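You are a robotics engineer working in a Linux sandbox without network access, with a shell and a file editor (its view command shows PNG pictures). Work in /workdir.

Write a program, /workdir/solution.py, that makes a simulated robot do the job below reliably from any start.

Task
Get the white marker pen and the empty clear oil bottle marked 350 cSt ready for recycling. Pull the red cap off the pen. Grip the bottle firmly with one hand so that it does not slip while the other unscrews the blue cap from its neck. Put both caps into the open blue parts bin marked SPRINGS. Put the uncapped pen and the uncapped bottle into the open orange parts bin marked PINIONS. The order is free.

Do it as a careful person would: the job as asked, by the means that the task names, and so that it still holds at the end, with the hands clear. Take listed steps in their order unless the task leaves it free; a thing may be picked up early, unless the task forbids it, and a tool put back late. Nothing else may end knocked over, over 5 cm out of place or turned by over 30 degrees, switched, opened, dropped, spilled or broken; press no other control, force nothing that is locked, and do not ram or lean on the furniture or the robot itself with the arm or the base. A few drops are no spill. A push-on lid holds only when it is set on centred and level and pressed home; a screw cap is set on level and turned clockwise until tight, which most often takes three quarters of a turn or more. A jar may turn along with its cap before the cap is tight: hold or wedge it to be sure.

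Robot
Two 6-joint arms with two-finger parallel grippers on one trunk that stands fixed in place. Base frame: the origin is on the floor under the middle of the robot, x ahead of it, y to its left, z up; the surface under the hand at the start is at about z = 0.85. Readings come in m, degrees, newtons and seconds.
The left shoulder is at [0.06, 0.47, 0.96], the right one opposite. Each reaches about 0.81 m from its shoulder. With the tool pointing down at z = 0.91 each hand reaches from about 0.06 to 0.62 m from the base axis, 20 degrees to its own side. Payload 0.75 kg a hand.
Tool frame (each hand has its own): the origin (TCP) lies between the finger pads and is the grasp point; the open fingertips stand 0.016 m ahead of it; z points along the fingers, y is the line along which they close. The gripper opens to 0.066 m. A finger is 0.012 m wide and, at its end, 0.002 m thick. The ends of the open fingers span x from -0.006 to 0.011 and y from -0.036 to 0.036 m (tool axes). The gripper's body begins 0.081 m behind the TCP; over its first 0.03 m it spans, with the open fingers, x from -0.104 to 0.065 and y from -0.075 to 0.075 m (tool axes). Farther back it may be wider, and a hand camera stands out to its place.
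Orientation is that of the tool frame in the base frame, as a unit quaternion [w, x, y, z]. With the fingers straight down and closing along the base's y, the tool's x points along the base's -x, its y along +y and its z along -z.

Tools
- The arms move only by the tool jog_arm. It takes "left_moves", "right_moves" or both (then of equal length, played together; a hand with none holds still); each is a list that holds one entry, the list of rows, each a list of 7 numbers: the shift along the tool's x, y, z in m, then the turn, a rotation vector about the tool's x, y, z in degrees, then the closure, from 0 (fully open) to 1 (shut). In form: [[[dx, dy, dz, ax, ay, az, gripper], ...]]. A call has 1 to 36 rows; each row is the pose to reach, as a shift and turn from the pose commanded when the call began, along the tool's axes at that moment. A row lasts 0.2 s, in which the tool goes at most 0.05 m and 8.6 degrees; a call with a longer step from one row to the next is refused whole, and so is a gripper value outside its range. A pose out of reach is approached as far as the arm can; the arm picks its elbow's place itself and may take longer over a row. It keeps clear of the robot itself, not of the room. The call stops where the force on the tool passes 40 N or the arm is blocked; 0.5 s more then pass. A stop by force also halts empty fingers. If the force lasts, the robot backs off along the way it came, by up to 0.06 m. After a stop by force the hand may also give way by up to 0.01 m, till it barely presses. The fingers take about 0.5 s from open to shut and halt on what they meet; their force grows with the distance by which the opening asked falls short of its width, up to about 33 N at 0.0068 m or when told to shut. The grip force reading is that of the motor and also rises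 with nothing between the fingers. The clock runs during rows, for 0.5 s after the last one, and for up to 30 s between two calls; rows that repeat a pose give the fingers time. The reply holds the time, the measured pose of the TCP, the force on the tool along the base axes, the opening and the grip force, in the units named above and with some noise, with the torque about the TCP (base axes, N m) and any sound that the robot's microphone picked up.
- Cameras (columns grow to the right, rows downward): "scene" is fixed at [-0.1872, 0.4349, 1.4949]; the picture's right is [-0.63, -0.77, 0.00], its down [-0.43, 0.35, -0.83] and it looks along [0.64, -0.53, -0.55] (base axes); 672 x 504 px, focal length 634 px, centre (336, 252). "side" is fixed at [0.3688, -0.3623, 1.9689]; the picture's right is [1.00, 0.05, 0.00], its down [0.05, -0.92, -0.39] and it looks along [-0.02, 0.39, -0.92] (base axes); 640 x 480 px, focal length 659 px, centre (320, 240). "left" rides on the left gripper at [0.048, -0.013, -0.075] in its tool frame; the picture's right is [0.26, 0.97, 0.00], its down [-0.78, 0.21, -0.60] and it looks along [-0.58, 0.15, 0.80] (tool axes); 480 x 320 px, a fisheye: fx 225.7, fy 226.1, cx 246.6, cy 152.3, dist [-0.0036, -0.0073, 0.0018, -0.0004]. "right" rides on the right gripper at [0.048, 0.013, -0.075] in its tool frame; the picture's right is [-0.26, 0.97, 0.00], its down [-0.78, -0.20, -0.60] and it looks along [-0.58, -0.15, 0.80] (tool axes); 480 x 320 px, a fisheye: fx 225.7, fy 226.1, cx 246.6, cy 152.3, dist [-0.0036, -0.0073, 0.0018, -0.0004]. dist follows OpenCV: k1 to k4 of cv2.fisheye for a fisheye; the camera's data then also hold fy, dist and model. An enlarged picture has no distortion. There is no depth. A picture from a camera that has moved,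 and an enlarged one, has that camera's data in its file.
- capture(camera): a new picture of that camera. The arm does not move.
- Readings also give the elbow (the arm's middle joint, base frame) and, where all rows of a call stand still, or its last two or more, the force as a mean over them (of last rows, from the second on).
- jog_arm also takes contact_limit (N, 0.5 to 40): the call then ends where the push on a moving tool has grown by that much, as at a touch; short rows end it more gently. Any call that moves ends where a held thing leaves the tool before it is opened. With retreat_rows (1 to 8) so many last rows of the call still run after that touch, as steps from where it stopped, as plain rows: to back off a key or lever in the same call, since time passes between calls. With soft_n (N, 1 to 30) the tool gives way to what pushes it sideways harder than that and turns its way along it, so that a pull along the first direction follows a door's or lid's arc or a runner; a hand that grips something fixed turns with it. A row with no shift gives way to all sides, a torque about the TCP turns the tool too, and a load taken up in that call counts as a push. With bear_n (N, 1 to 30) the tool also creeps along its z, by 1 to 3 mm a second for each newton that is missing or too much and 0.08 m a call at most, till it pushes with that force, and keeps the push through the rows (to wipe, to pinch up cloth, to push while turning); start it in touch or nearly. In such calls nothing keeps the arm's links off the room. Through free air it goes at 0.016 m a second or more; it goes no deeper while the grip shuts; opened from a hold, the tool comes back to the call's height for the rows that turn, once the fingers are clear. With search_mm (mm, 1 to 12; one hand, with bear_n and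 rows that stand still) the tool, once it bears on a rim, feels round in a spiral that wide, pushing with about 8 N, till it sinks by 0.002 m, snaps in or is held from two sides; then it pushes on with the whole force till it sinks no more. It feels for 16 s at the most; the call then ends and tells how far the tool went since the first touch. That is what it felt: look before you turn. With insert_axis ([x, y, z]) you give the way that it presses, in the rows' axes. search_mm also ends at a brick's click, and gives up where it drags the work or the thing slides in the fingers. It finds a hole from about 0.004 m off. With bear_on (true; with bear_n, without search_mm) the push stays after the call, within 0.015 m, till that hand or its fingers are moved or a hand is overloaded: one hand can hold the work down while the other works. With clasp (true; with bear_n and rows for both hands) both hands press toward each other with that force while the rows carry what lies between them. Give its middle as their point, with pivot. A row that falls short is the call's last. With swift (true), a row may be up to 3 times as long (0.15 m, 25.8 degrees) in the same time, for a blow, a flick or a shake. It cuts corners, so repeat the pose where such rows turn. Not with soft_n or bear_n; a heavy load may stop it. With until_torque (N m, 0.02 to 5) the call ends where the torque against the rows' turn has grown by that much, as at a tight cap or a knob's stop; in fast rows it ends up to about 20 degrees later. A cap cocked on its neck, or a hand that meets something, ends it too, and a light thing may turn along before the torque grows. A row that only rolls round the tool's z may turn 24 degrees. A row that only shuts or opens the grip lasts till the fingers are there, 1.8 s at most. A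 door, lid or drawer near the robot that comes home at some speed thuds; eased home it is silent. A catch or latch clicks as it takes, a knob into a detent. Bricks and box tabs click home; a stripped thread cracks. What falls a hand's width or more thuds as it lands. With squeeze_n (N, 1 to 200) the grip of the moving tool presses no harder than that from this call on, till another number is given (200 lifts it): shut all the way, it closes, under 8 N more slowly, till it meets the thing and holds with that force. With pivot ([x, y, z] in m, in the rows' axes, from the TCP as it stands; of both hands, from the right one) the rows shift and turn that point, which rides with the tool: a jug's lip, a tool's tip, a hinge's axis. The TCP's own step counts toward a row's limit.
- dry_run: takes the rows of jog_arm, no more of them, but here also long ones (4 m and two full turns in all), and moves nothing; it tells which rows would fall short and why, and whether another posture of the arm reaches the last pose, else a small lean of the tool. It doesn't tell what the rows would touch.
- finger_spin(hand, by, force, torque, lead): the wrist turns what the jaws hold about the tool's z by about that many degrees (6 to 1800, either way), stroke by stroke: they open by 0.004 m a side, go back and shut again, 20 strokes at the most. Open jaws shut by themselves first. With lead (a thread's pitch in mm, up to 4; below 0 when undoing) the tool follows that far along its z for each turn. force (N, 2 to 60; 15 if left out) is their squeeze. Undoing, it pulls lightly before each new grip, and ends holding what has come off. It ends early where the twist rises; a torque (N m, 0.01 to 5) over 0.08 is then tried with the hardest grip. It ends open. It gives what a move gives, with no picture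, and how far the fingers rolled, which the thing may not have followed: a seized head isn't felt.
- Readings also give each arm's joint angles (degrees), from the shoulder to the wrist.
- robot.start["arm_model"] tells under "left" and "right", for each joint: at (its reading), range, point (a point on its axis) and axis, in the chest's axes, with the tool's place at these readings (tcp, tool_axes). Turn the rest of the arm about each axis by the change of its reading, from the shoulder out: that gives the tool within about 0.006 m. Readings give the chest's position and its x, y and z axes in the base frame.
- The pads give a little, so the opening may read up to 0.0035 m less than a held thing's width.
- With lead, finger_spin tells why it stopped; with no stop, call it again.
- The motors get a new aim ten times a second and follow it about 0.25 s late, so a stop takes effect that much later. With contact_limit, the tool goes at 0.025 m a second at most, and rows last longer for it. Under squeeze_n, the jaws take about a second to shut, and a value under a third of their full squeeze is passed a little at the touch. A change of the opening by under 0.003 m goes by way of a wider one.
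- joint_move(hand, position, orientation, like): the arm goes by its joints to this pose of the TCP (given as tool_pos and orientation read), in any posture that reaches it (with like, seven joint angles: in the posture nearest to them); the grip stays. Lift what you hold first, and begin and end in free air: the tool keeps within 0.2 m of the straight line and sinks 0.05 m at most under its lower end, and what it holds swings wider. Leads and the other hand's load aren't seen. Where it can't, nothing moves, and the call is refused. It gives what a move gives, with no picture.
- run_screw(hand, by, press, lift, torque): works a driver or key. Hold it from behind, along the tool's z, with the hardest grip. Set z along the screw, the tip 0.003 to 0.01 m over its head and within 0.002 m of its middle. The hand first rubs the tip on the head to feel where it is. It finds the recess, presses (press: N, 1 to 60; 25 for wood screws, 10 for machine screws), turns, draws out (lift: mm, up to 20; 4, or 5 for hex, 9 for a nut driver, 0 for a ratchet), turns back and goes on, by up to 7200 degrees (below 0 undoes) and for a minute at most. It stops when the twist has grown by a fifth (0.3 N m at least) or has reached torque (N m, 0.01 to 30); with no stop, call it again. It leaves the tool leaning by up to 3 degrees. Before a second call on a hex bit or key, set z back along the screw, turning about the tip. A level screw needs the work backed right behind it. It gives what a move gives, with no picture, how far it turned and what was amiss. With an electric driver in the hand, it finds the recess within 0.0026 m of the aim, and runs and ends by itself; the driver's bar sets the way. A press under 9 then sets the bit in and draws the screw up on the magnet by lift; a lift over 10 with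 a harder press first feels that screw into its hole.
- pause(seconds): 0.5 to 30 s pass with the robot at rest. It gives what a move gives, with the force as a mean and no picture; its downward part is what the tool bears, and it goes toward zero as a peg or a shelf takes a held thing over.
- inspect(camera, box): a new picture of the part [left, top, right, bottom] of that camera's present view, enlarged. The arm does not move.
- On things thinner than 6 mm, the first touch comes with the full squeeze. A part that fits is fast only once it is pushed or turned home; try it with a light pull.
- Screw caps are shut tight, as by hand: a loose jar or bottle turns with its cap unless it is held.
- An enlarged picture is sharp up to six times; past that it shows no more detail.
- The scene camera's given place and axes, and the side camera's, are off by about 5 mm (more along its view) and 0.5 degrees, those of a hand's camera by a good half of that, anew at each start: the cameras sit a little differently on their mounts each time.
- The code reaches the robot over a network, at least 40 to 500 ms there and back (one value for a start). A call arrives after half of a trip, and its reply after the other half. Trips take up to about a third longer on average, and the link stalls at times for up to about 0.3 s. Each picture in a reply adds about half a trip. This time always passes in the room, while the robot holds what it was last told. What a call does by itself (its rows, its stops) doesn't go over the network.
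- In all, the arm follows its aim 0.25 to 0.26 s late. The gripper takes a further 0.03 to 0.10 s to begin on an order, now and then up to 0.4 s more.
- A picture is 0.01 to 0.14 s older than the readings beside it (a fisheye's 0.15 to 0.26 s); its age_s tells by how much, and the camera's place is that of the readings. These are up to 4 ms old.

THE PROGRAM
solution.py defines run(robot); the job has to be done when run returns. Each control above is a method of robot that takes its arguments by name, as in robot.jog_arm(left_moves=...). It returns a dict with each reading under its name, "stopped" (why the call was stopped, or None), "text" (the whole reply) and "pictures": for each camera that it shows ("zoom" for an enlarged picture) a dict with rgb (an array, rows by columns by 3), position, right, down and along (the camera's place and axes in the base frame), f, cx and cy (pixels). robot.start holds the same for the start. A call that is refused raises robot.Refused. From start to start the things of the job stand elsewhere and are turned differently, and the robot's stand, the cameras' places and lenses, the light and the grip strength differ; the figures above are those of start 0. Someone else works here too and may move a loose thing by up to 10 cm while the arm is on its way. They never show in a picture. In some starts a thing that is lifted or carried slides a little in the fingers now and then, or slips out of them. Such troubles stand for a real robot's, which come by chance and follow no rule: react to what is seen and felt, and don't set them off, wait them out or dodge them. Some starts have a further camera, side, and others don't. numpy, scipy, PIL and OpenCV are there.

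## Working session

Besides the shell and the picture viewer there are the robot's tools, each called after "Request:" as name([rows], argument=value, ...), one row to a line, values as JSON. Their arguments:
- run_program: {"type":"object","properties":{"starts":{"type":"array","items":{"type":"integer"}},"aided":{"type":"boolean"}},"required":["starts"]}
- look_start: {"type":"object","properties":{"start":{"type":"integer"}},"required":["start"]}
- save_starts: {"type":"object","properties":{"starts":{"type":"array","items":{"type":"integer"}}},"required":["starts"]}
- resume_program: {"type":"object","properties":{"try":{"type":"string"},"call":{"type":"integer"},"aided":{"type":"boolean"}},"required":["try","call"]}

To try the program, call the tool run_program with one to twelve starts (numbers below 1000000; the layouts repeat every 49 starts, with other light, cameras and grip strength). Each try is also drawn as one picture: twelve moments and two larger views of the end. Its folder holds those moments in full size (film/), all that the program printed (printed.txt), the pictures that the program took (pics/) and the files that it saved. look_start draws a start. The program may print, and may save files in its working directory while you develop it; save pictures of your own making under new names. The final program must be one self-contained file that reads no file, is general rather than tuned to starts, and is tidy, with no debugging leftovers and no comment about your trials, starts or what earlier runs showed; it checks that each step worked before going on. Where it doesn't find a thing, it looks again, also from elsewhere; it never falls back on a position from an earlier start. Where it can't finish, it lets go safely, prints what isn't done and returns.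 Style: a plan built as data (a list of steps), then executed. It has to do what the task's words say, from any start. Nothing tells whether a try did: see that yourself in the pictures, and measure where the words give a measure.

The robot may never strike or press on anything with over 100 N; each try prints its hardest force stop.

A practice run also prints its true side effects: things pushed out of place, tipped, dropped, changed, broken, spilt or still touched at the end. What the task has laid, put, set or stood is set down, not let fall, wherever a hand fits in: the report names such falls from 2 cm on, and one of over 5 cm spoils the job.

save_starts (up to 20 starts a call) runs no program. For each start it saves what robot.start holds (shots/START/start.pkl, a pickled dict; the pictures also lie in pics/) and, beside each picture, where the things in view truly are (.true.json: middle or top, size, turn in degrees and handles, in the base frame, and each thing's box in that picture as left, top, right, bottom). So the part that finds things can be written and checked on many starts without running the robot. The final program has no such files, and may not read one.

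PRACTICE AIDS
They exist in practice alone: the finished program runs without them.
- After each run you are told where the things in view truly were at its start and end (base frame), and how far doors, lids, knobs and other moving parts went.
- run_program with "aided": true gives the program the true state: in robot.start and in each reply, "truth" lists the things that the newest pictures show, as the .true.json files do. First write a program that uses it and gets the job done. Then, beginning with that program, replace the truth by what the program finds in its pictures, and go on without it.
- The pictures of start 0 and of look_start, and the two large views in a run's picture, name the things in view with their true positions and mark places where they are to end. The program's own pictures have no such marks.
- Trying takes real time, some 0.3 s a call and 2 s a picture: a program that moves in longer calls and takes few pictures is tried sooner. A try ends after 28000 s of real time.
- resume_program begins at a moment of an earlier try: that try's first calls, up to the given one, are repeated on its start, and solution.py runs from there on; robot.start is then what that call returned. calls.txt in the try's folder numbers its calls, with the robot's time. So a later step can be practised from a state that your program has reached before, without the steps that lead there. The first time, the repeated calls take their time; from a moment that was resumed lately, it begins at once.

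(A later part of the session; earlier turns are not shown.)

Request:
run_program(starts=[478952,414233,172325,104834,39391,954594,490885,144813,848953,924985,196504,923494], aided=false)

```text
start 478952: the program ran to its end; ended at 240 s after 151 calls; force stops 0; side effects: none; picture: runs/031_start478952/film.png
truly, at the start (base frame, m): marker pen middle [0.46, -0.059, 0.858], turned 0.0 degrees; marker cap middle [0.46, -0.112, 0.859], turned 0.0 degrees; parts bin middle [0.292, -0.179, 0.875], turned -19.0 degrees; parts bin middle [0.33, 0.187, 0.875], turned 161.0 degrees; damper oil bottle middle [0.444, 0.256, 0.905], turned -56.0 degrees; oil bottle cap middle [0.444, 0.256, 0.955], turned -56.0 degrees; wheel hub middle [0.599, 0.004, 0.904], turned to 0.0 degrees (shut 0.0, open 360.0); rear axle middle [0.599, 0.042, 0.904], turned to 0.0 degrees (shut 0.0, open 360.0); pinion gear middle [0.621, 0.017, 0.907], turned to -0.0 degrees (shut 0.0, open 360.0); spur gear middle [0.61, -0.254, 0.859], turned -90.0 degrees; parts tray middle [0.61, -0.28, 0.863], turned -90.0 degrees; cleaning swab middle [0.665, 0.302, 0.855], turned -22.0 degrees
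truly, at the end (base frame, m): marker pen middle [0.356, 0.174, 0.863], turned 156.0 degrees; marker cap middle [0.285, -0.193, 0.863], turned 83.0 degrees; parts bin middle [0.292, -0.181, 0.875], turned -20.0 degrees; parts bin middle [0.327, 0.189, 0.875], turned 161.0 degrees; damper oil bottle middle [0.332, 0.189, 0.873], turned -18.0 degrees; oil bottle cap middle [0.291, -0.147, 0.862], turned 139.0 degrees; lap timer reset key middle [0.608, 0.627, 0.866], slid to -0.0 (shut 0.0, open 0.001); lap timer start key middle [0.608, 0.653, 0.866], slid to -0.0 (shut 0.0, open 0.001); battery pack middle [0.6, 0.47, 0.862], turned -83.0 degrees; dusting brush middle [0.588, -0.444, 0.858], turned -20.0 degrees; pocket lap timer middle [0.62, 0.64, 0.859], turned -90.0 degrees; microfibre cloth middle [0.623, -0.737, 0.853], its own corners [[0.513, -0.644, 0.853], [0.528, -0.841, 0.853], [0.726, -0.826, 0.856], [0.711, -0.63, 0.853]], 100% lying open; battery pack middle [0.668, 0.425, 0.862], turned -86.0 degrees; kitchen scale tare button middle [0.654, 0.785, 0.869], slid to -0.0 (shut 0.0, open 0.002); spur gear middle [0.61, -0.304, 0.859], turned -90.0 degrees
truly, parts that move: wheel hub turns from 0 (shut) to 360 (open) degrees: 0 at the start, 0 to 0 on the way, 0 at the end; rear axle turns from 0 (shut) to 360 (open) degrees: 0 at the start, 0 to 0 on the way, 0 at the end; pinion gear turns from 0 (shut) to 360 (open) degrees: -0 at the start, -0 to -0 on the way, -0 at the end; lap timer reset key slides from 0 (shut) to 1 (open) mm: -0 at the start, -0 to -0 on the way, -0 at the end; lap timer start key slides from 0 (shut) to 1 (open) mm: -0 at the start, -0 to -0 on the way, -0 at the end; transmitter steering wheel turns from 0 (shut) to 35 (open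) degrees: 0 at the start, 0 to 0 on the way, 0 at the end; kitchen scale tare button slides from 0 (shut) to 2 (open) mm: -0 at the start, -0 to -0 on the way, -0 at the end; tie rod turns from -15 (shut) to 15 (open) degrees: 0 at the start, 0 to 0 on the way, 0 at the end
Done: both caps are in the blue bin, the pen and the bottle in the orange bin.

start 414233: the program ran to its end; ended at 235 s after 150 calls; force stops 0; side effects: none; picture: runs/031_start414233/film.png
truly, at the start (base frame, m): marker pen middle [0.51, -0.059, 0.858], turned 0.0 degrees; marker cap middle [0.51, -0.112, 0.859], turned 0.0 degrees; parts bin middle [0.403, -0.162, 0.875], turned -19.0 degrees; parts bin middle [0.378, 0.093, 0.875], turned 87.0 degrees; damper oil bottle middle [0.517, 0.098, 0.905], turned 168.0 degrees; oil bottle cap middle [0.517, 0.098, 0.955], turned 168.0 degrees; wheel hub middle [0.649, 0.004, 0.904], turned to 0.0 degrees (shut 0.0, open 360.0); spur gear middle [0.66, -0.254, 0.859], turned -90.0 degrees; rear axle middle [0.649, 0.042, 0.904], turned to 0.0 degrees (shut 0.0, open 360.0); parts tray middle [0.66, -0.28, 0.863], turned -90.0 degrees; pinion gear middle [0.671, 0.017, 0.907], turned to -0.0 degrees (shut 0.0, open 360.0); spur gear middle [0.66, -0.304, 0.859], turned -90.0 degrees
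truly, at the end (base frame, m): marker pen middle [0.374, 0.074, 0.863], turned 85.0 degrees; marker cap middle [0.393, -0.185, 0.863], turned 86.0 degrees; parts bin middle [0.403, -0.161, 0.875], turned -19.0 degrees; parts bin middle [0.378, 0.091, 0.875], turned 90.0 degrees; damper oil bottle middle [0.37, 0.1, 0.872], turned 85.0 degrees; oil bottle cap middle [0.397, -0.139, 0.862], turned 41.0 degrees; lap timer reset key middle [0.658, 0.627, 0.866], slid to -0.0 (shut 0.0, open 0.001); lap timer start key middle [0.658, 0.653, 0.866], slid to -0.0 (shut 0.0, open 0.001); battery pack middle [0.65, 0.47, 0.862], turned -83.0 degrees; pocket lap timer middle [0.67, 0.64, 0.859], turned -90.0 degrees; dusting brush middle [0.638, -0.444, 0.858], turned -20.0 degrees; microfibre cloth middle [0.673, -0.737, 0.853], its own corners [[0.563, -0.644, 0.853], [0.578, -0.841, 0.853], [0.776, -0.827, 0.856], [0.761, -0.63, 0.853]], 100% lying open
truly, parts that move: wheel hub turns from 0 (shut) to 360 (open) degrees: 0 at the start, 0 to 0 on the way, 0 at the end; rear axle turns from 0 (shut) to 360 (open) degrees: 0 at the start, 0 to 0 on the way, 0 at the end; pinion gear turns from 0 (shut) to 360 (open) degrees: -0 at the start, -0 to -0 on the way, -0 at the end; lap timer reset key slides from 0 (shut) to 1 (open) mm: -0 at the start, -0 to -0 on the way, -0 at the end; lap timer start key slides from 0 (shut) to 1 (open) mm: -0 at the start, -0 to -0 on the way, -0 at the end; tie rod turns from -15 (shut) to 15 (open) degrees: 0 at the start, 0 to 0 on the way, 0 at the end
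Done: both caps are in the blue bin, the pen and the bottle in the orange bin.

start 172325: the program ran to its end; ended at 294 s after 154 calls; force stops 0; side effects: none; picture: runs/031_start172325/film.png
truly, at the start (base frame, m): marker pen middle [0.46, -0.109, 0.858], turned 0.0 degrees; marker cap middle [0.46, -0.162, 0.859], turned 0.0 degrees; parts bin middle [0.336, -0.15, 0.875], turned -69.0 degrees; parts bin middle [0.292, 0.084, 0.875], turned -176.0 degrees; damper oil bottle middle [0.442, 0.229, 0.905], turned 44.0 degrees; oil bottle cap middle [0.442, 0.229, 0.955], turned 44.0 degrees; wheel hub middle [0.599, -0.046, 0.904], turned to 0.0 degrees (shut 0.0, open 360.0); rear axle middle [0.599, -0.008, 0.904], turned to 0.0 degrees (shut 0.0, open 360.0); pinion gear middle [0.621, -0.033, 0.907], turned to -0.0 degrees (shut 0.0, open 360.0)
truly, at the end (base frame, m): marker pen middle [0.306, 0.086, 0.863], turned 8.0 degrees; marker cap middle [0.306, -0.155, 0.863], turned 21.0 degrees; parts bin middle [0.336, -0.15, 0.875], turned -69.0 degrees; parts bin middle [0.292, 0.083, 0.875], turned -176.0 degrees; damper oil bottle middle [0.278, 0.079, 0.873], turned -176.0 degrees; oil bottle cap middle [0.349, -0.152, 0.862], turned 72.0 degrees; lap timer reset key middle [0.608, 0.577, 0.866], slid to -0.0 (shut 0.0, open 0.001); lap timer start key middle [0.608, 0.603, 0.866], slid to -0.0 (shut 0.0, open 0.001); dusting brush middle [0.588, -0.494, 0.858], turned -20.0 degrees; pocket lap timer middle [0.62, 0.59, 0.859], turned -90.0 degrees; battery pack middle [0.6, 0.42, 0.862], turned -83.0 degrees; microfibre cloth middle [0.623, -0.787, 0.853], its own corners [[0.513, -0.694, 0.853], [0.528, -0.891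, 0.853], [0.725, -0.876, 0.856], [0.711, -0.68, 0.853]], 100% lying open; spur gear middle [0.61, -0.354, 0.859], turned -90.0 degrees; parts tray middle [0.61, -0.33, 0.863], turned -90.0 degrees; battery pack middle [0.668, 0.375, 0.862], turned -86.0 degrees; spur gear middle [0.61, -0.304, 0.859], turned -90.0 degrees
truly, parts that move: wheel hub turns from 0 (shut) to 360 (open) degrees: 0 at the start, 0 to 0 on the way, 0 at the end; rear axle turns from 0 (shut) to 360 (open) degrees: 0 at the start, 0 to 0 on the way, 0 at the end; pinion gear turns from 0 (shut) to 360 (open) degrees: -0 at the start, -0 to -0 on the way, -0 at the end; lap timer reset key slides from 0 (shut) to 1 (open) mm: -0 at the start, -0 to -0 on the way, -0 at the end; lap timer start key slides from 0 (shut) to 1 (open) mm: -0 at the start, -0 to -0 on the way, -0 at the end; kitchen scale tare button slides from 0 (shut) to 2 (open) mm: -0 at the start, -0 to -0 on the way, -0 at the end; transmitter steering wheel turns from 0 (shut) to 35 (open) degrees: 0 at the start, 0 to 0 on the way, 0 at the end
uncap pen: the way to the pen is not free
Done: both caps are in the blue bin, the pen and the bottle in the orange bin.

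start 104834: the program ran to its end; ended at 264 s after 152 calls; force stops 0; side effects: none; picture: runs/031_start104834/film.png
truly, at the start (base frame, m): marker pen middle [0.46, -0.009, 0.858], turned 0.0 degrees; marker cap middle [0.46, -0.062, 0.859], turned 0.0 degrees; parts bin middle [0.311, 0.036, 0.875], turned 169.0 degrees; parts bin middle [0.284, 0.255, 0.875], turned 155.0 degrees; damper oil bottle middle [0.414, 0.18, 0.905], turned -126.0 degrees; oil bottle cap middle [0.414, 0.18, 0.955], turned -126.0 degrees; rear axle middle [0.599, 0.092, 0.904], turned to 0.0 degrees (shut 0.0, open 360.0); wheel hub middle [0.599, 0.054, 0.904], turned to 0.0 degrees (shut 0.0, open 360.0); pinion gear middle [0.621, 0.067, 0.907], turned to -0.0 degrees (shut 0.0, open 360.0); spur gear middle [0.61, -0.204, 0.859], turned -90.0 degrees; parts tray middle [0.61, -0.23, 0.863], turned -90.0 degrees; spur gear middle [0.61, -0.254, 0.859], turned -90.0 degrees; cleaning swab middle [0.665, 0.352, 0.855], turned -22.0 degrees; plus battery lead middle [0.703, 0.128, 0.914]
truly, at the end (base frame, m): marker pen middle [0.294, 0.249, 0.862], turned -23.0 degrees; marker cap middle [0.316, 0.043, 0.862], turned -88.0 degrees; parts bin middle [0.311, 0.036, 0.875], turned 169.0 degrees; parts bin middle [0.281, 0.257, 0.875], turned 155.0 degrees; damper oil bottle middle [0.256, 0.26, 0.872], turned -22.0 degrees; oil bottle cap middle [0.324, 0.009, 0.862], turned 169.0 degrees; battery pack middle [0.6, 0.52, 0.862], turned -83.0 degrees; lap timer reset key middle [0.608, 0.677, 0.866], slid to -0.0 (shut 0.0, open 0.001); microfibre cloth middle [0.623, -0.687, 0.853], its own corners [[0.513, -0.594, 0.853], [0.528, -0.79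, 0.853], [0.726, -0.776, 0.856], [0.711, -0.58, 0.853]], 100% lying open; pocket lap timer middle [0.62, 0.69, 0.859], turned -90.0 degrees; dusting brush middle [0.588, -0.394, 0.858], turned -20.0 degrees; battery pack middle [0.668, 0.475, 0.862], turned -86.0 degrees; sponge middle [0.7, -0.5, 0.869]
truly, parts that move: rear axle turns from 0 (shut) to 360 (open) degrees: 0 at the start, 0 to 0 on the way, 0 at the end; wheel hub turns from 0 (shut) to 360 (open) degrees: 0 at the start, 0 to 0 on the way, 0 at the end; pinion gear turns from 0 (shut) to 360 (open) degrees: -0 at the start, -0 to -0 on the way, -0 at the end; lap timer reset key slides from 0 (shut) to 1 (open) mm: -0 at the start, -0 to -0 on the way, -0 at the end; transmitter steering wheel turns from 0 (shut) to 35 (open) degrees: 0 at the start, 0 to 0 on the way, 0 at the end
Done: both caps are in the blue bin, the pen and the bottle in the orange bin.

start 39391: the program ran to its end; ended at 264 s after 156 calls; force stops 0; side effects: none; picture: runs/031_start39391/film.png
truly, at the start (base frame, m): marker pen middle [0.46, -0.009, 0.858], turned 0.0 degrees; marker cap middle [0.46, -0.062, 0.859], turned 0.0 degrees; parts bin middle [0.31, 0.009, 0.875], turned -96.0 degrees; parts bin middle [0.293, 0.296, 0.875], turned -80.0 degrees; damper oil bottle middle [0.446, 0.172, 0.905], turned -31.0 degrees; oil bottle cap middle [0.446, 0.172, 0.955], turned -31.0 degrees; wheel hub middle [0.599, 0.054, 0.904], turned to 0.0 degrees (shut 0.0, open 360.0); rear axle middle [0.599, 0.092, 0.904], turned to 0.0 degrees (shut 0.0, open 360.0); pinion gear middle [0.621, 0.067, 0.907], turned to -0.0 degrees (shut 0.0, open 360.0); spur gear middle [0.61, -0.204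, 0.859], turned -90.0 degrees; parts tray middle [0.61, -0.23, 0.863], turned -90.0 degrees; spur gear middle [0.61, -0.254, 0.859], turned -90.0 degrees
truly, at the end (base frame, m): marker pen middle [0.281, 0.328, 0.862], turned 105.0 degrees; marker cap middle [0.33, 0.004, 0.863], turned -180.0 degrees; parts bin middle [0.31, 0.008, 0.875], turned -96.0 degrees; parts bin middle [0.293, 0.296, 0.875], turned -80.0 degrees; damper oil bottle middle [0.296, 0.305, 0.872], turned 102.0 degrees; oil bottle cap middle [0.29, 0.022, 0.862], turned -10.0 degrees; battery pack middle [0.6, 0.52, 0.862], turned -83.0 degrees; pocket lap timer middle [0.62, 0.69, 0.859], turned -90.0 degrees; microfibre cloth middle [0.623, -0.687, 0.853], its own corners [[0.513, -0.594, 0.853], [0.528, -0.79, 0.853], [0.726, -0.776, 0.856], [0.711, -0.58, 0.853]], 100% lying open; dusting brush middle [0.588, -0.394, 0.858], turned -20.0 degrees; battery pack middle [0.668, 0.475, 0.862], turned -86.0 degrees
truly, parts that move: wheel hub turns from 0 (shut) to 360 (open) degrees: 0 at the start, 0 to 0 on the way, 0 at the end; rear axle turns from 0 (shut) to 360 (open) degrees: 0 at the start, 0 to 0 on the way, 0 at the end; pinion gear turns from 0 (shut) to 360 (open) degrees: -0 at the start, -0 to -0 on the way, -0 at the end; transmitter steering wheel turns from 0 (shut) to 35 (open) degrees: 0 at the start, 0 to 0 on the way, 0 at the end
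Done: both caps are in the blue bin, the pen and the bottle in the orange bin.

start 954594: the program ran to its end; ended at 257 s after 164 calls; force stops 0; side effects: none; picture: runs/031_start954594/film.png
truly, at the start (base frame, m): marker pen middle [0.51, -0.059, 0.858], turned 0.0 degrees; marker cap middle [0.51, -0.112, 0.859], turned 0.0 degrees; parts bin middle [0.359, -0.113, 0.875], turned -142.0 degrees; parts bin middle [0.326, 0.133, 0.875], turned 167.0 degrees; damper oil bottle middle [0.454, 0.107, 0.905], turned 143.0 degrees; oil bottle cap middle [0.454, 0.107, 0.955], turned 143.0 degrees; wheel hub middle [0.649, 0.004, 0.904], turned to 0.0 degrees (shut 0.0, open 360.0); rear axle middle [0.649, 0.042, 0.904], turned to 0.0 degrees (shut 0.0, open 360.0); pinion gear middle [0.671, 0.017, 0.907], turned to -0.0 degrees (shut 0.0, open 360.0)
truly, at the end (base frame, m): marker pen middle [0.298, 0.146, 0.863], turned -12.0 degrees; marker cap middle [0.352, -0.112, 0.863], turned 137.0 degrees; parts bin middle [0.359, -0.113, 0.875], turned -142.0 degrees; parts bin middle [0.328, 0.131, 0.875], turned 169.0 degrees; damper oil bottle middle [0.337, 0.133, 0.873], turned -9.0 degrees; oil bottle cap middle [0.397, -0.142, 0.862], turned -82.0 degrees; lap timer reset key middle [0.658, 0.627, 0.866], slid to -0.0 (shut 0.0, open 0.001); lap timer start key middle [0.658, 0.653, 0.866], slid to -0.0 (shut 0.0, open 0.001); battery pack middle [0.65, 0.47, 0.862], turned -83.0 degrees; pocket lap timer middle [0.67, 0.64, 0.859], turned -90.0 degrees; dusting brush middle [0.638, -0.444, 0.858], turned -20.0 degrees; microfibre cloth middle [0.673, -0.737, 0.853], its own corners [[0.563, -0.644, 0.853], [0.578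, -0.841, 0.853], [0.776, -0.827, 0.856], [0.761, -0.63, 0.853]], 100% lying open; sponge middle [0.75, -0.55, 0.869]; kitchen scale tare button middle [0.704, 0.785, 0.869], slid to -0.0 (shut 0.0, open 0.002)
truly, parts that move: wheel hub turns from 0 (shut) to 360 (open) degrees: 0 at the start, 0 to 0 on the way, 0 at the end; rear axle turns from 0 (shut) to 360 (open) degrees: 0 at the start, 0 to 0 on the way, 0 at the end; pinion gear turns from 0 (shut) to 360 (open) degrees: -0 at the start, -0 to -0 on the way, -0 at the end; lap timer reset key slides from 0 (shut) to 1 (open) mm: -0 at the start, -0 to -0 on the way, -0 at the end; lap timer start key slides from 0 (shut) to 1 (open) mm: -0 at the start, -0 to -0 on the way, -0 at the end; kitchen scale tare button slides from 0 (shut) to 2 (open) mm: -0 at the start, -0 to -0 on the way, -0 at the end
Done: both caps are in the blue bin, the pen and the bottle in the orange bin.

start 490885: the program ran to its end; ended at 225 s after 155 calls; force stops 0; side effects: none; picture: runs/031_start490885/film.png
truly, at the start (base frame, m): marker pen middle [0.46, -0.059, 0.858], turned 0.0 degrees; marker cap middle [0.46, -0.112, 0.859], turned 0.0 degrees; parts bin middle [0.298, -0.121, 0.875], turned 31.0 degrees; parts bin middle [0.297, 0.189, 0.875], turned 161.0 degrees; damper oil bottle middle [0.444, 0.141, 0.905], turned -46.0 degrees; oil bottle cap middle [0.444, 0.141, 0.955], turned -46.0 degrees; rear axle middle [0.599, 0.042, 0.904], turned to 0.0 degrees (shut 0.0, open 360.0); wheel hub middle [0.599, 0.004, 0.904], turned to 0.0 degrees (shut 0.0, open 360.0); plus battery lead middle [0.703, 0.078, 0.914]; spur gear middle [0.61, -0.254, 0.859], turned -90.0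 degrees; minus battery lead middle [0.701, 0.069, 0.903]; car stand middle [0.69, 0.056, 0.877], turned -90.0 degrees; model car chassis middle [0.723, 0.05, 0.918], turned -90.0 degrees; parts tray middle [0.61, -0.28, 0.863], turned -90.0 degrees; cleaning swab middle [0.665, 0.302, 0.855], turned -22.0 degrees
truly, at the end (base frame, m): marker pen middle [0.263, 0.188, 0.862], turned 169.0 degrees; marker cap middle [0.287, -0.104, 0.863], turned 106.0 degrees; parts bin middle [0.297, -0.122, 0.875], turned 31.0 degrees; parts bin middle [0.297, 0.19, 0.875], turned 163.0 degrees; damper oil bottle middle [0.305, 0.193, 0.873], turned 163.0 degrees; oil bottle cap middle [0.318, -0.136, 0.862], turned 67.0 degrees; pocket lap timer middle [0.62, 0.64, 0.859], turned -90.0 degrees; battery pack middle [0.6, 0.47, 0.862], turned -83.0 degrees; dusting brush middle [0.588, -0.444, 0.858], turned -20.0 degrees; microfibre cloth middle [0.623, -0.737, 0.853], its own corners [[0.513, -0.644, 0.853], [0.528, -0.841, 0.853], [0.726, -0.826, 0.856], [0.711, -0.63, 0.853]], 100% lying open; battery pack middle [0.668, 0.425, 0.862], turned -86.0 degrees; spur gear middle [0.61, -0.304, 0.859], turned -90.0 degrees
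truly, parts that move: rear axle turns from 0 (shut) to 360 (open) degrees: 0 at the start, 0 to 0 on the way, 0 at the end; wheel hub turns from 0 (shut) to 360 (open) degrees: 0 at the start, 0 to 0 on the way, 0 at the end; transmitter power switch slides from 0 (shut) to 10 (open) mm: 0 at the start, 0 to 0 on the way, 0 at the end; tie rod turns from -15 (shut) to 15 (open) degrees: 0 at the start, 0 to 0 on the way, 0 at the end; pinion gear turns from 0 (shut) to 360 (open) degrees: -0 at the start, -0 to -0 on the way, -0 at the end
Done: both caps are in the blue bin, the pen and the bottle in the orange bin.

start 144813: the program ran to its end; ended at 246 s after 152 calls; force stops 0; side effects: none; picture: runs/031_start144813/film.png
truly, at the start (base frame, m): marker pen middle [0.46, -0.009, 0.858], turned 0.0 degrees; marker cap middle [0.46, -0.062, 0.859], turned 0.0 degrees; parts bin middle [0.296, -0.095, 0.875], turned -95.0 degrees; parts bin middle [0.334, 0.077, 0.875], turned 97.0 degrees; damper oil bottle middle [0.482, 0.403, 0.905], turned 58.0 degrees; oil bottle cap middle [0.482, 0.403, 0.955], turned 58.0 degrees; battery pack middle [0.6, 0.52, 0.862], turned -83.0 degrees; cleaning swab middle [0.665, 0.352, 0.855], turned -22.0 degrees; battery pack middle [0.668, 0.475, 0.862], turned -86.0 degrees; rear axle middle [0.599, 0.092, 0.904], turned to 0.0 degrees (shut 0.0, open 360.0); wheel hub middle [0.599, 0.054, 0.904], turned to 0.0 degrees (shut 0.0, open 360.0); battery pack middle [0.735, 0.47, 0.862], turned -93.0 degrees; gear grease lid middle [0.742, 0.206, 0.884], turned -87.0 degrees; gear grease jar middle [0.742, 0.206, 0.877], turned -87.0 degrees; jar holder middle [0.742, 0.206, 0.879], turned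 -108.0 degrees; dusting brush middle [0.588, -0.394, 0.858], turned -20.0 degrees
truly, at the end (base frame, m): marker pen middle [0.404, 0.067, 0.862], turned 99.0 degrees; marker cap middle [0.331, -0.097, 0.863], turned -168.0 degrees; parts bin middle [0.291, -0.094, 0.875], turned -96.0 degrees; parts bin middle [0.395, 0.101, 0.875], turned 96.0 degrees; damper oil bottle middle [0.396, 0.099, 0.872], turned -81.0 degrees; oil bottle cap middle [0.292, -0.093, 0.862], turned 20.0 degrees; battery pack middle [0.6, 0.52, 0.862], turned -83.0 degrees; lap timer reset key middle [0.608, 0.677, 0.866], slid to -0.0 (shut 0.0, open 0.001); lap timer start key middle [0.608, 0.703, 0.866], slid to -0.0 (shut 0.0, open 0.001); microfibre cloth middle [0.623, -0.687, 0.853], its own corners [[0.513, -0.594, 0.853], [0.528, -0.79, 0.853], [0.726, -0.776, 0.856], [0.711, -0.58, 0.853]], 100% lying open; pocket lap timer middle [0.62, 0.69, 0.859], turned -90.0 degrees; dusting brush middle [0.588, -0.394, 0.858], turned -20.0 degrees; battery pack middle [0.668, 0.475, 0.862], turned -86.0 degrees; sponge middle [0.7, -0.5, 0.869]; transmitter steering wheel middle [0.767, 0.63, 1.005], turned to 0.0 degrees (shut 0.0, open 35.0); transmitter power switch middle [0.805, 0.588, 1.043], slid to 0.0 (shut 0.0, open 0.01)
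truly, parts that move: rear axle turns from 0 (shut) to 360 (open) degrees: 0 at the start, 0 to 0 on the way, 0 at the end; wheel hub turns from 0 (shut) to 360 (open) degrees: 0 at the start, 0 to 0 on the way, 0 at the end; lap timer reset key slides from 0 (shut) to 1 (open) mm: -0 at the start, -0 to -0 on the way, -0 at the end; lap timer start key slides from 0 (shut) to 1 (open) mm: -0 at the start, -0 to -0 on the way, -0 at the end; transmitter steering wheel turns from 0 (shut) to 35 (open) degrees: 0 at the start, 0 to 0 on the way, 0 at the end; transmitter power switch slides from 0 (shut) to 10 (open) mm: 0 at the start, 0 to 0 on the way, 0 at the end; tie rod turns from -15 (shut) to 15 (open) degrees: 0 at the start, 0 to 0 on the way, 0 at the end; pinion gear turns from 0 (shut) to 360 (open) degrees: -0 at the start, -0 to -0 on the way, -0 at the end
Done: both caps are in the blue bin, the pen and the bottle in the orange bin.

start 848953: the program ran to its end; ended at 297 s after 157 calls; force stops 0; side effects: none; picture: runs/031_start848953/film.png
truly, at the start (base frame, m): marker pen middle [0.51, -0.009, 0.858], turned 0.0 degrees; marker cap middle [0.51, -0.062, 0.859], turned 0.0 degrees; parts bin middle [0.361, -0.041, 0.875], turned -171.0 degrees; parts bin middle [0.373, 0.25, 0.875], turned 56.0 degrees; damper oil bottle middle [0.518, 0.214, 0.905], turned -148.0 degrees; oil bottle cap middle [0.518, 0.214, 0.955], turned -148.0 degrees; rear axle middle [0.649, 0.092, 0.904], turned to 0.0 degrees (shut 0.0, open 360.0); wheel hub middle [0.649, 0.054, 0.904], turned to 0.0 degrees (shut 0.0, open 360.0); pinion gear middle [0.671, 0.067, 0.907], turned to -0.0 degrees (shut 0.0, open 360.0)
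truly, at the end (base frame, m): marker pen middle [0.352, 0.222, 0.862], turned -127.0 degrees; marker cap middle [0.336, 0.047, 0.863], turned -61.0 degrees; parts bin middle [0.336, 0.031, 0.875], turned -171.0 degrees; parts bin middle [0.373, 0.25, 0.875], turned 56.0 degrees; damper oil bottle middle [0.368, 0.252, 0.872], turned -135.0 degrees; oil bottle cap middle [0.36, 0.018, 0.862], turned 22.0 degrees; battery pack middle [0.65, 0.52, 0.862], turned -83.0 degrees; pocket lap timer middle [0.67, 0.69, 0.859], turned -90.0 degrees; microfibre cloth middle [0.673, -0.687, 0.853], its own corners [[0.563, -0.594, 0.853], [0.578, -0.79, 0.853], [0.776, -0.776, 0.856], [0.761, -0.58, 0.853]], 100% lying open; dusting brush middle [0.638, -0.394, 0.858], turned -20.0 degrees; battery pack middle [0.718, 0.475, 0.862], turned -86.0 degrees
truly, parts that move: rear axle turns from 0 (shut) to 360 (open) degrees: 0 at the start, 0 to 0 on the way, 0 at the end; wheel hub turns from 0 (shut) to 360 (open) degrees: 0 at the start, 0 to 0 on the way, 0 at the end; pinion gear turns from 0 (shut) to 360 (open) degrees: -0 at the start, -0 to -0 on the way, -0 at the end
Done: both caps are in the blue bin, the pen and the bottle in the orange bin.

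start 924985: the program ran to its end; ended at 277 s after 152 calls; force stops 0; side effects: none; picture: runs/031_start924985/film.png
truly, at the start (base frame, m): marker pen middle [0.46, -0.009, 0.858], turned 0.0 degrees; marker cap middle [0.46, -0.062, 0.859], turned 0.0 degrees; parts bin middle [0.358, -0.15, 0.875], turned 177.0 degrees; parts bin middle [0.288, 0.031, 0.875], turned 157.0 degrees; damper oil bottle middle [0.347, 0.347, 0.905], turned 172.0 degrees; oil bottle cap middle [0.347, 0.347, 0.955], turned 172.0 degrees; wheel hub middle [0.599, 0.054, 0.904], turned to 0.0 degrees (shut 0.0, open 360.0); rear axle middle [0.599, 0.092, 0.904], turned to 0.0 degrees (shut 0.0, open 360.0); battery pack middle [0.6, 0.52, 0.862], turned -83.0 degrees; pinion gear middle [0.621, 0.067, 0.907], turned to -0.0 degrees (shut 0.0, open 360.0); cleaning swab middle [0.665, 0.352, 0.855], turned -22.0 degrees; battery pack middle [0.668, 0.475, 0.862], turned -86.0 degrees; spur gear middle [0.61, -0.204, 0.859], turned -90.0 degrees; plus battery lead middle [0.703, 0.128, 0.914]; parts tray middle [0.61, -0.23, 0.863], turned -90.0 degrees; spur gear middle [0.61, -0.254, 0.859], turned -90.0 degrees
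truly, at the end (base frame, m): marker pen middle [0.257, 0.046, 0.863], turned 158.0 degrees; marker cap middle [0.348, -0.161, 0.863], turned 102.0 degrees; parts bin middle [0.358, -0.15, 0.875], turned 177.0 degrees; parts bin middle [0.288, 0.029, 0.875], turned 157.0 degrees; damper oil bottle middle [0.29, 0.031, 0.873], turned -25.0 degrees; oil bottle cap middle [0.353, -0.124, 0.862], turned -82.0 degrees; battery pack middle [0.6, 0.52, 0.862], turned -83.0 degrees; lap timer reset key middle [0.608, 0.677, 0.866], slid to -0.0 (shut 0.0, open 0.001); lap timer start key middle [0.608, 0.703, 0.866], slid to -0.0 (shut 0.0, open 0.001); microfibre cloth middle [0.623, -0.687, 0.853], its own corners [[0.513, -0.594, 0.853], [0.528, -0.791, 0.853], [0.726, -0.776, 0.856], [0.711, -0.58, 0.853]], 100% lying open; pocket lap timer middle [0.62, 0.69, 0.859], turned -90.0 degrees; dusting brush middle [0.588, -0.394, 0.858], turned -20.0 degrees; battery pack middle [0.668, 0.475, 0.862], turned -86.0 degrees; sponge middle [0.7, -0.5, 0.869]
truly, parts that move: wheel hub turns from 0 (shut) to 360 (open) degrees: 0 at the start, 0 to 0 on the way, 0 at the end; rear axle turns from 0 (shut) to 360 (open) degrees: 0 at the start, 0 to 0 on the way, 0 at the end; pinion gear turns from 0 (shut) to 360 (open) degrees: -0 at the start, -0 to -0 on the way, -0 at the end; lap timer reset key slides from 0 (shut) to 1 (open) mm: -0 at the start, -0 to -0 on the way, -0 at the end; lap timer start key slides from 0 (shut) to 1 (open) mm: -0 at the start, -0 to -0 on the way, -0 at the end; transmitter steering wheel turns from 0 (shut) to 35 (open) degrees: 0 at the start, 0 to 0 on the way, 0 at the end; tie rod turns from -15 (shut) to 15 (open) degrees: 0 at the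 start, 0 to 0 on the way, 0 at the end
Done: both caps are in the blue bin, the pen and the bottle in the orange bin.

start 196504: the program ran to its end; ended at 226 s after 152 calls; force stops 0; side effects: none; picture: runs/031_start196504/film.png
truly, at the start (base frame, m): marker pen middle [0.51, -0.109, 0.858], turned 0.0 degrees; marker cap middle [0.51, -0.162, 0.859], turned 0.0 degrees; parts bin middle [0.406, -0.143, 0.875], turned -161.0 degrees; parts bin middle [0.386, 0.093, 0.875], turned -157.0 degrees; damper oil bottle middle [0.512, 0.121, 0.905], turned -162.0 degrees; oil bottle cap middle [0.512, 0.121, 0.955], turned -162.0 degrees; rear axle middle [0.649, -0.008, 0.904], turned to 0.0 degrees (shut 0.0, open 360.0); wheel hub middle [0.649, -0.046, 0.904], turned to 0.0 degrees (shut 0.0, open 360.0); pinion gear middle [0.671, -0.033, 0.907], turned to -0.0 degrees (shut 0.0, open 360.0)
truly, at the end (base frame, m): marker pen middle [0.416, 0.107, 0.863], turned -155.0 degrees; marker cap middle [0.409, -0.155, 0.862], turned 106.0 degrees; parts bin middle [0.407, -0.147, 0.875], turned -161.0 degrees; parts bin middle [0.386, 0.093, 0.875], turned -157.0 degrees; damper oil bottle middle [0.384, 0.095, 0.873], turned -152.0 degrees; oil bottle cap middle [0.409, -0.197, 0.862], turned -128.0 degrees; lap timer reset key middle [0.658, 0.577, 0.866], slid to -0.0 (shut 0.0, open 0.001); lap timer start key middle [0.658, 0.603, 0.866], slid to -0.0 (shut 0.0, open 0.001); dusting brush middle [0.638, -0.494, 0.858], turned -20.0 degrees; pocket lap timer middle [0.67, 0.59, 0.859], turned -90.0 degrees; battery pack middle [0.65, 0.42, 0.862], turned -83.0 degrees; microfibre cloth middle [0.673, -0.787, 0.853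], its own corners [[0.563, -0.694, 0.853], [0.578, -0.891, 0.853], [0.775, -0.877, 0.856], [0.761, -0.68, 0.853]], 100% lying open; sponge middle [0.75, -0.6, 0.869]; spur gear middle [0.66, -0.354, 0.859], turned -90.0 degrees
truly, parts that move: rear axle turns from 0 (shut) to 360 (open) degrees: 0 at the start, 0 to 0 on the way, 0 at the end; wheel hub turns from 0 (shut) to 360 (open) degrees: 0 at the start, 0 to 0 on the way, 0 at the end; pinion gear turns from 0 (shut) to 360 (open) degrees: -0 at the start, -0 to -0 on the way, -0 at the end; lap timer reset key slides from 0 (shut) to 1 (open) mm: -0 at the start, -0 to -0 on the way, -0 at the end; lap timer start key slides from 0 (shut) to 1 (open) mm: -0 at the start, -0 to -0 on the way, -0 at the end; tie rod turns from -15 (shut) to 15 (open) degrees: 0 at the start, 0 to 0 on the way, 0 at the end
Done: both caps are in the blue bin, the pen and the bottle in the orange bin.

start 923494: the program ran to its end; ended at 250 s after 162 calls; force stops 0; side effects: none; picture: runs/031_start923494/film.png
truly, at the start (base frame, m): marker pen middle [0.46, -0.109, 0.858], turned 0.0 degrees; marker cap middle [0.46, -0.162, 0.859], turned 0.0 degrees; parts bin middle [0.352, -0.223, 0.875], turned -167.0 degrees; parts bin middle [0.377, 0.078, 0.875], turned -133.0 degrees; damper oil bottle middle [0.365, 0.206, 0.905], turned 163.0 degrees; oil bottle cap middle [0.365, 0.206, 0.955], turned 163.0 degrees; wheel hub middle [0.599, -0.046, 0.904], turned to 0.0 degrees (shut 0.0, open 360.0); rear axle middle [0.599, -0.008, 0.904], turned to 0.0 degrees (shut 0.0, open 360.0); pinion gear middle [0.621, -0.033, 0.907], turned to -0.0 degrees (shut 0.0, open 360.0)
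truly, at the end (base frame, m): marker pen middle [0.394, 0.095, 0.863], turned 62.0 degrees; marker cap middle [0.361, -0.237, 0.863], turned -80.0 degrees; parts bin middle [0.352, -0.219, 0.875], turned -167.0 degrees; parts bin middle [0.377, 0.078, 0.875], turned -133.0 degrees; damper oil bottle middle [0.382, 0.073, 0.873], turned -118.0 degrees; oil bottle cap middle [0.366, -0.206, 0.862], turned -27.0 degrees; dusting brush middle [0.588, -0.494, 0.858], turned -20.0 degrees; lap timer reset key middle [0.608, 0.577, 0.866], slid to -0.0 (shut 0.0, open 0.001); lap timer start key middle [0.608, 0.603, 0.866], slid to -0.0 (shut 0.0, open 0.001); pocket lap timer middle [0.62, 0.59, 0.859], turned -90.0 degrees; battery pack middle [0.6, 0.42, 0.862], turned -83.0 degrees; sponge middle [0.7, -0.6, 0.869]; kitchen scale tare button middle [0.654, 0.735, 0.869], slid to -0.0 (shut 0.0, open 0.002); microfibre cloth middle [0.623, -0.787, 0.853], its own corners [[0.513, -0.694, 0.853], [0.528, -0.89, 0.853], [0.726, -0.876, 0.856], [0.711, -0.68, 0.853]], 100% lying open; spur gear middle [0.61, -0.354, 0.859], turned -90.0 degrees; parts tray middle [0.61, -0.33, 0.863], turned -90.0 degrees
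truly, parts that move: wheel hub turns from 0 (shut) to 360 (open) degrees: 0 at the start, 0 to 0 on the way, 0 at the end; rear axle turns from 0 (shut) to 360 (open) degrees: 0 at the start, 0 to 0 on the way, 0 at the end; pinion gear turns from 0 (shut) to 360 (open) degrees: -0 at the start, -0 to -0 on the way, -0 at the end; lap timer reset key slides from 0 (shut) to 1 (open) mm: -0 at the start, -0 to -0 on the way, -0 at the end; lap timer start key slides from 0 (shut) to 1 (open) mm: -0 at the start, -0 to -0 on the way, -0 at the end; kitchen scale tare button slides from 0 (shut) to 2 (open) mm: -0 at the start, -0 to -0 on the way, -0 at the end; transmitter steering wheel turns from 0 (shut) to 35 (open) degrees: 0 at the start, 0 to 0 on the way, 0 at the end; tie rod turns from -15 (shut) to 15 (open) degrees: 0 at the start, 0 to 0 on the way, 0 at the end
Done: both caps are in the blue bin, the pen and the bottle in the orange bin.
The blue cap was laid in its bin, but the last pictures do not show it.
```

```bash
cd /workdir && ls runs/031_start923494 runs/031_start923494/film; python3 - <<'E'
import numpy as np
# start: blue bin(x,y,turn), orange bin, red cap, blue cap, pen, bottle  (true end positions as reported)
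D={478952:((.292,-.181,-20),(.327,.189,161),(.285,-.193,.863),(.291,-.147,.862),(.356,.174,.863),(.332,.189,.873)),
414233:((.403,-.161,-19),(.378,.091,90),(.393,-.185,.863),(.397,-.139,.862),(.374,.074,.863),(.37,.1,.872)),
172325:((.336,-.15,-69),(.292,.083,-176),(.306,-.155,.863),(.349,-.152,.862),(.306,.086,.863),(.278,.079,.873)),
104834:((.311,.036,169),(.281,.257,155),(.316,.043,.862),(.324,.009,.862),(.294,.249,.862),(.256,.26,.872)),
39391:((.31,.008,-96),(.293,.296,-80),(.33,.004,.863),(.29,.022,.862),(.281,.328,.862),(.296,.305,.872)),
954594:((.359,-.113,-142),(.328,.131,169),(.352,-.112,.863),(.397,-.142,.862),(.298,.146,.863),(.337,.133,.873)),
490885:((.297,-.122,31),(.297,.19,163),(.287,-.104,.863),(.318,-.136,.862),(.263,.188,.862),(.305,.193,.873)),
144813:((.291,-.094,-96),(.395,.101,96),(.331,-.097,.863),(.292,-.093,.862),(.404,.067,.862),(.396,.099,.872)),
848953:((.336,.031,-171),(.373,.25,56),(.336,.047,.863),(.36,.018,.862),(.352,.222,.862),(.368,.252,.872)),
924985:((.358,-.15,177),(.288,.029,157),(.348,-.161,.863),(.353,-.124,.862),(.257,.046,.863),(.29,.031,.873)),
196504:((.407,-.147,-161),(.386,.093,-157),(.409,-.155,.862),(.409,-.197,.862),(.416,.107,.863),(.384,.095,.873)),
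923494:((.352,-.219,-167),(.377,.078,-133),(.361,-.237,.863),(.366,-.206,.862),(.394,.095,.863),(.382,.073,.873))}
for s,(b,o,*ts) in D.items():
    out=[]
    for t,k in zip(ts,(b,b,o,o)):
        a=np.radians(k[2]); d=np.array(t[:2])-k[:2]
        l=np.array([d@[np.cos(a),np.sin(a)],d@[-np.sin(a),np.cos(a)]])
        out.append((tuple((l*1000).round().astype(int).tolist()),bool(abs(l[0])<.043 and abs(l[1])<.0705 and t[2]<.88)))
    print(s,out)
E
```

```text
runs/031_start923494:
calls.txt
film
film.png
pics
printed.txt
solution.py

runs/031_start923494/film:
00_0s.png
01_24s.png
02_38s.png
03_56s.png
04_78s.png
05_94s.png
06_112s.png
07_141s.png
08_173s.png
09_197s.png
10_222s.png
11_250s.png
478952 [((-2, -14), True), ((-13, 32), True), ((-32, 5), True), ((-5, -2), True)]
414233 [((-2, -26), True), ((-13, 19), True), ((-17, 4), True), ((9, 8), True)]
172325 [((-6, -30), True), ((7, 11), True), ((-14, -2), True), ((14, 3), True)]
104834 [((-4, -8), True), ((-18, 24), True), ((-15, 2), True), ((24, 8), True)]
39391 [((2, 20), True), ((-12, -21), True), ((-34, -6), True), ((-8, 5), True)]
954594 [((5, -5), True), ((-12, 46), True), ((32, -9), True), ((-8, -4), True)]
490885 [((1, 21), True), ((11, -23), True), ((32, 12), True), ((-7, -5), True)]
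144813 [((-1, 40), True), ((-1, 1), True), ((-35, -5), True), ((-2, -1), True)]
848953 [((-3, -16), True), ((-22, 17), True), ((-35, 2), True), ((-1, 5), True)]
924985 [((9, 12), True), ((6, -26), True), ((35, -4), True), ((-1, -3), True)]
196504 [((1, 8), True), ((14, 48), True), ((-33, -1), True), ((1, -3), True)]
923494 [((-5, 20), True), ((-17, -10), True), ((-24, 1), True), ((0, 7), True)]
```

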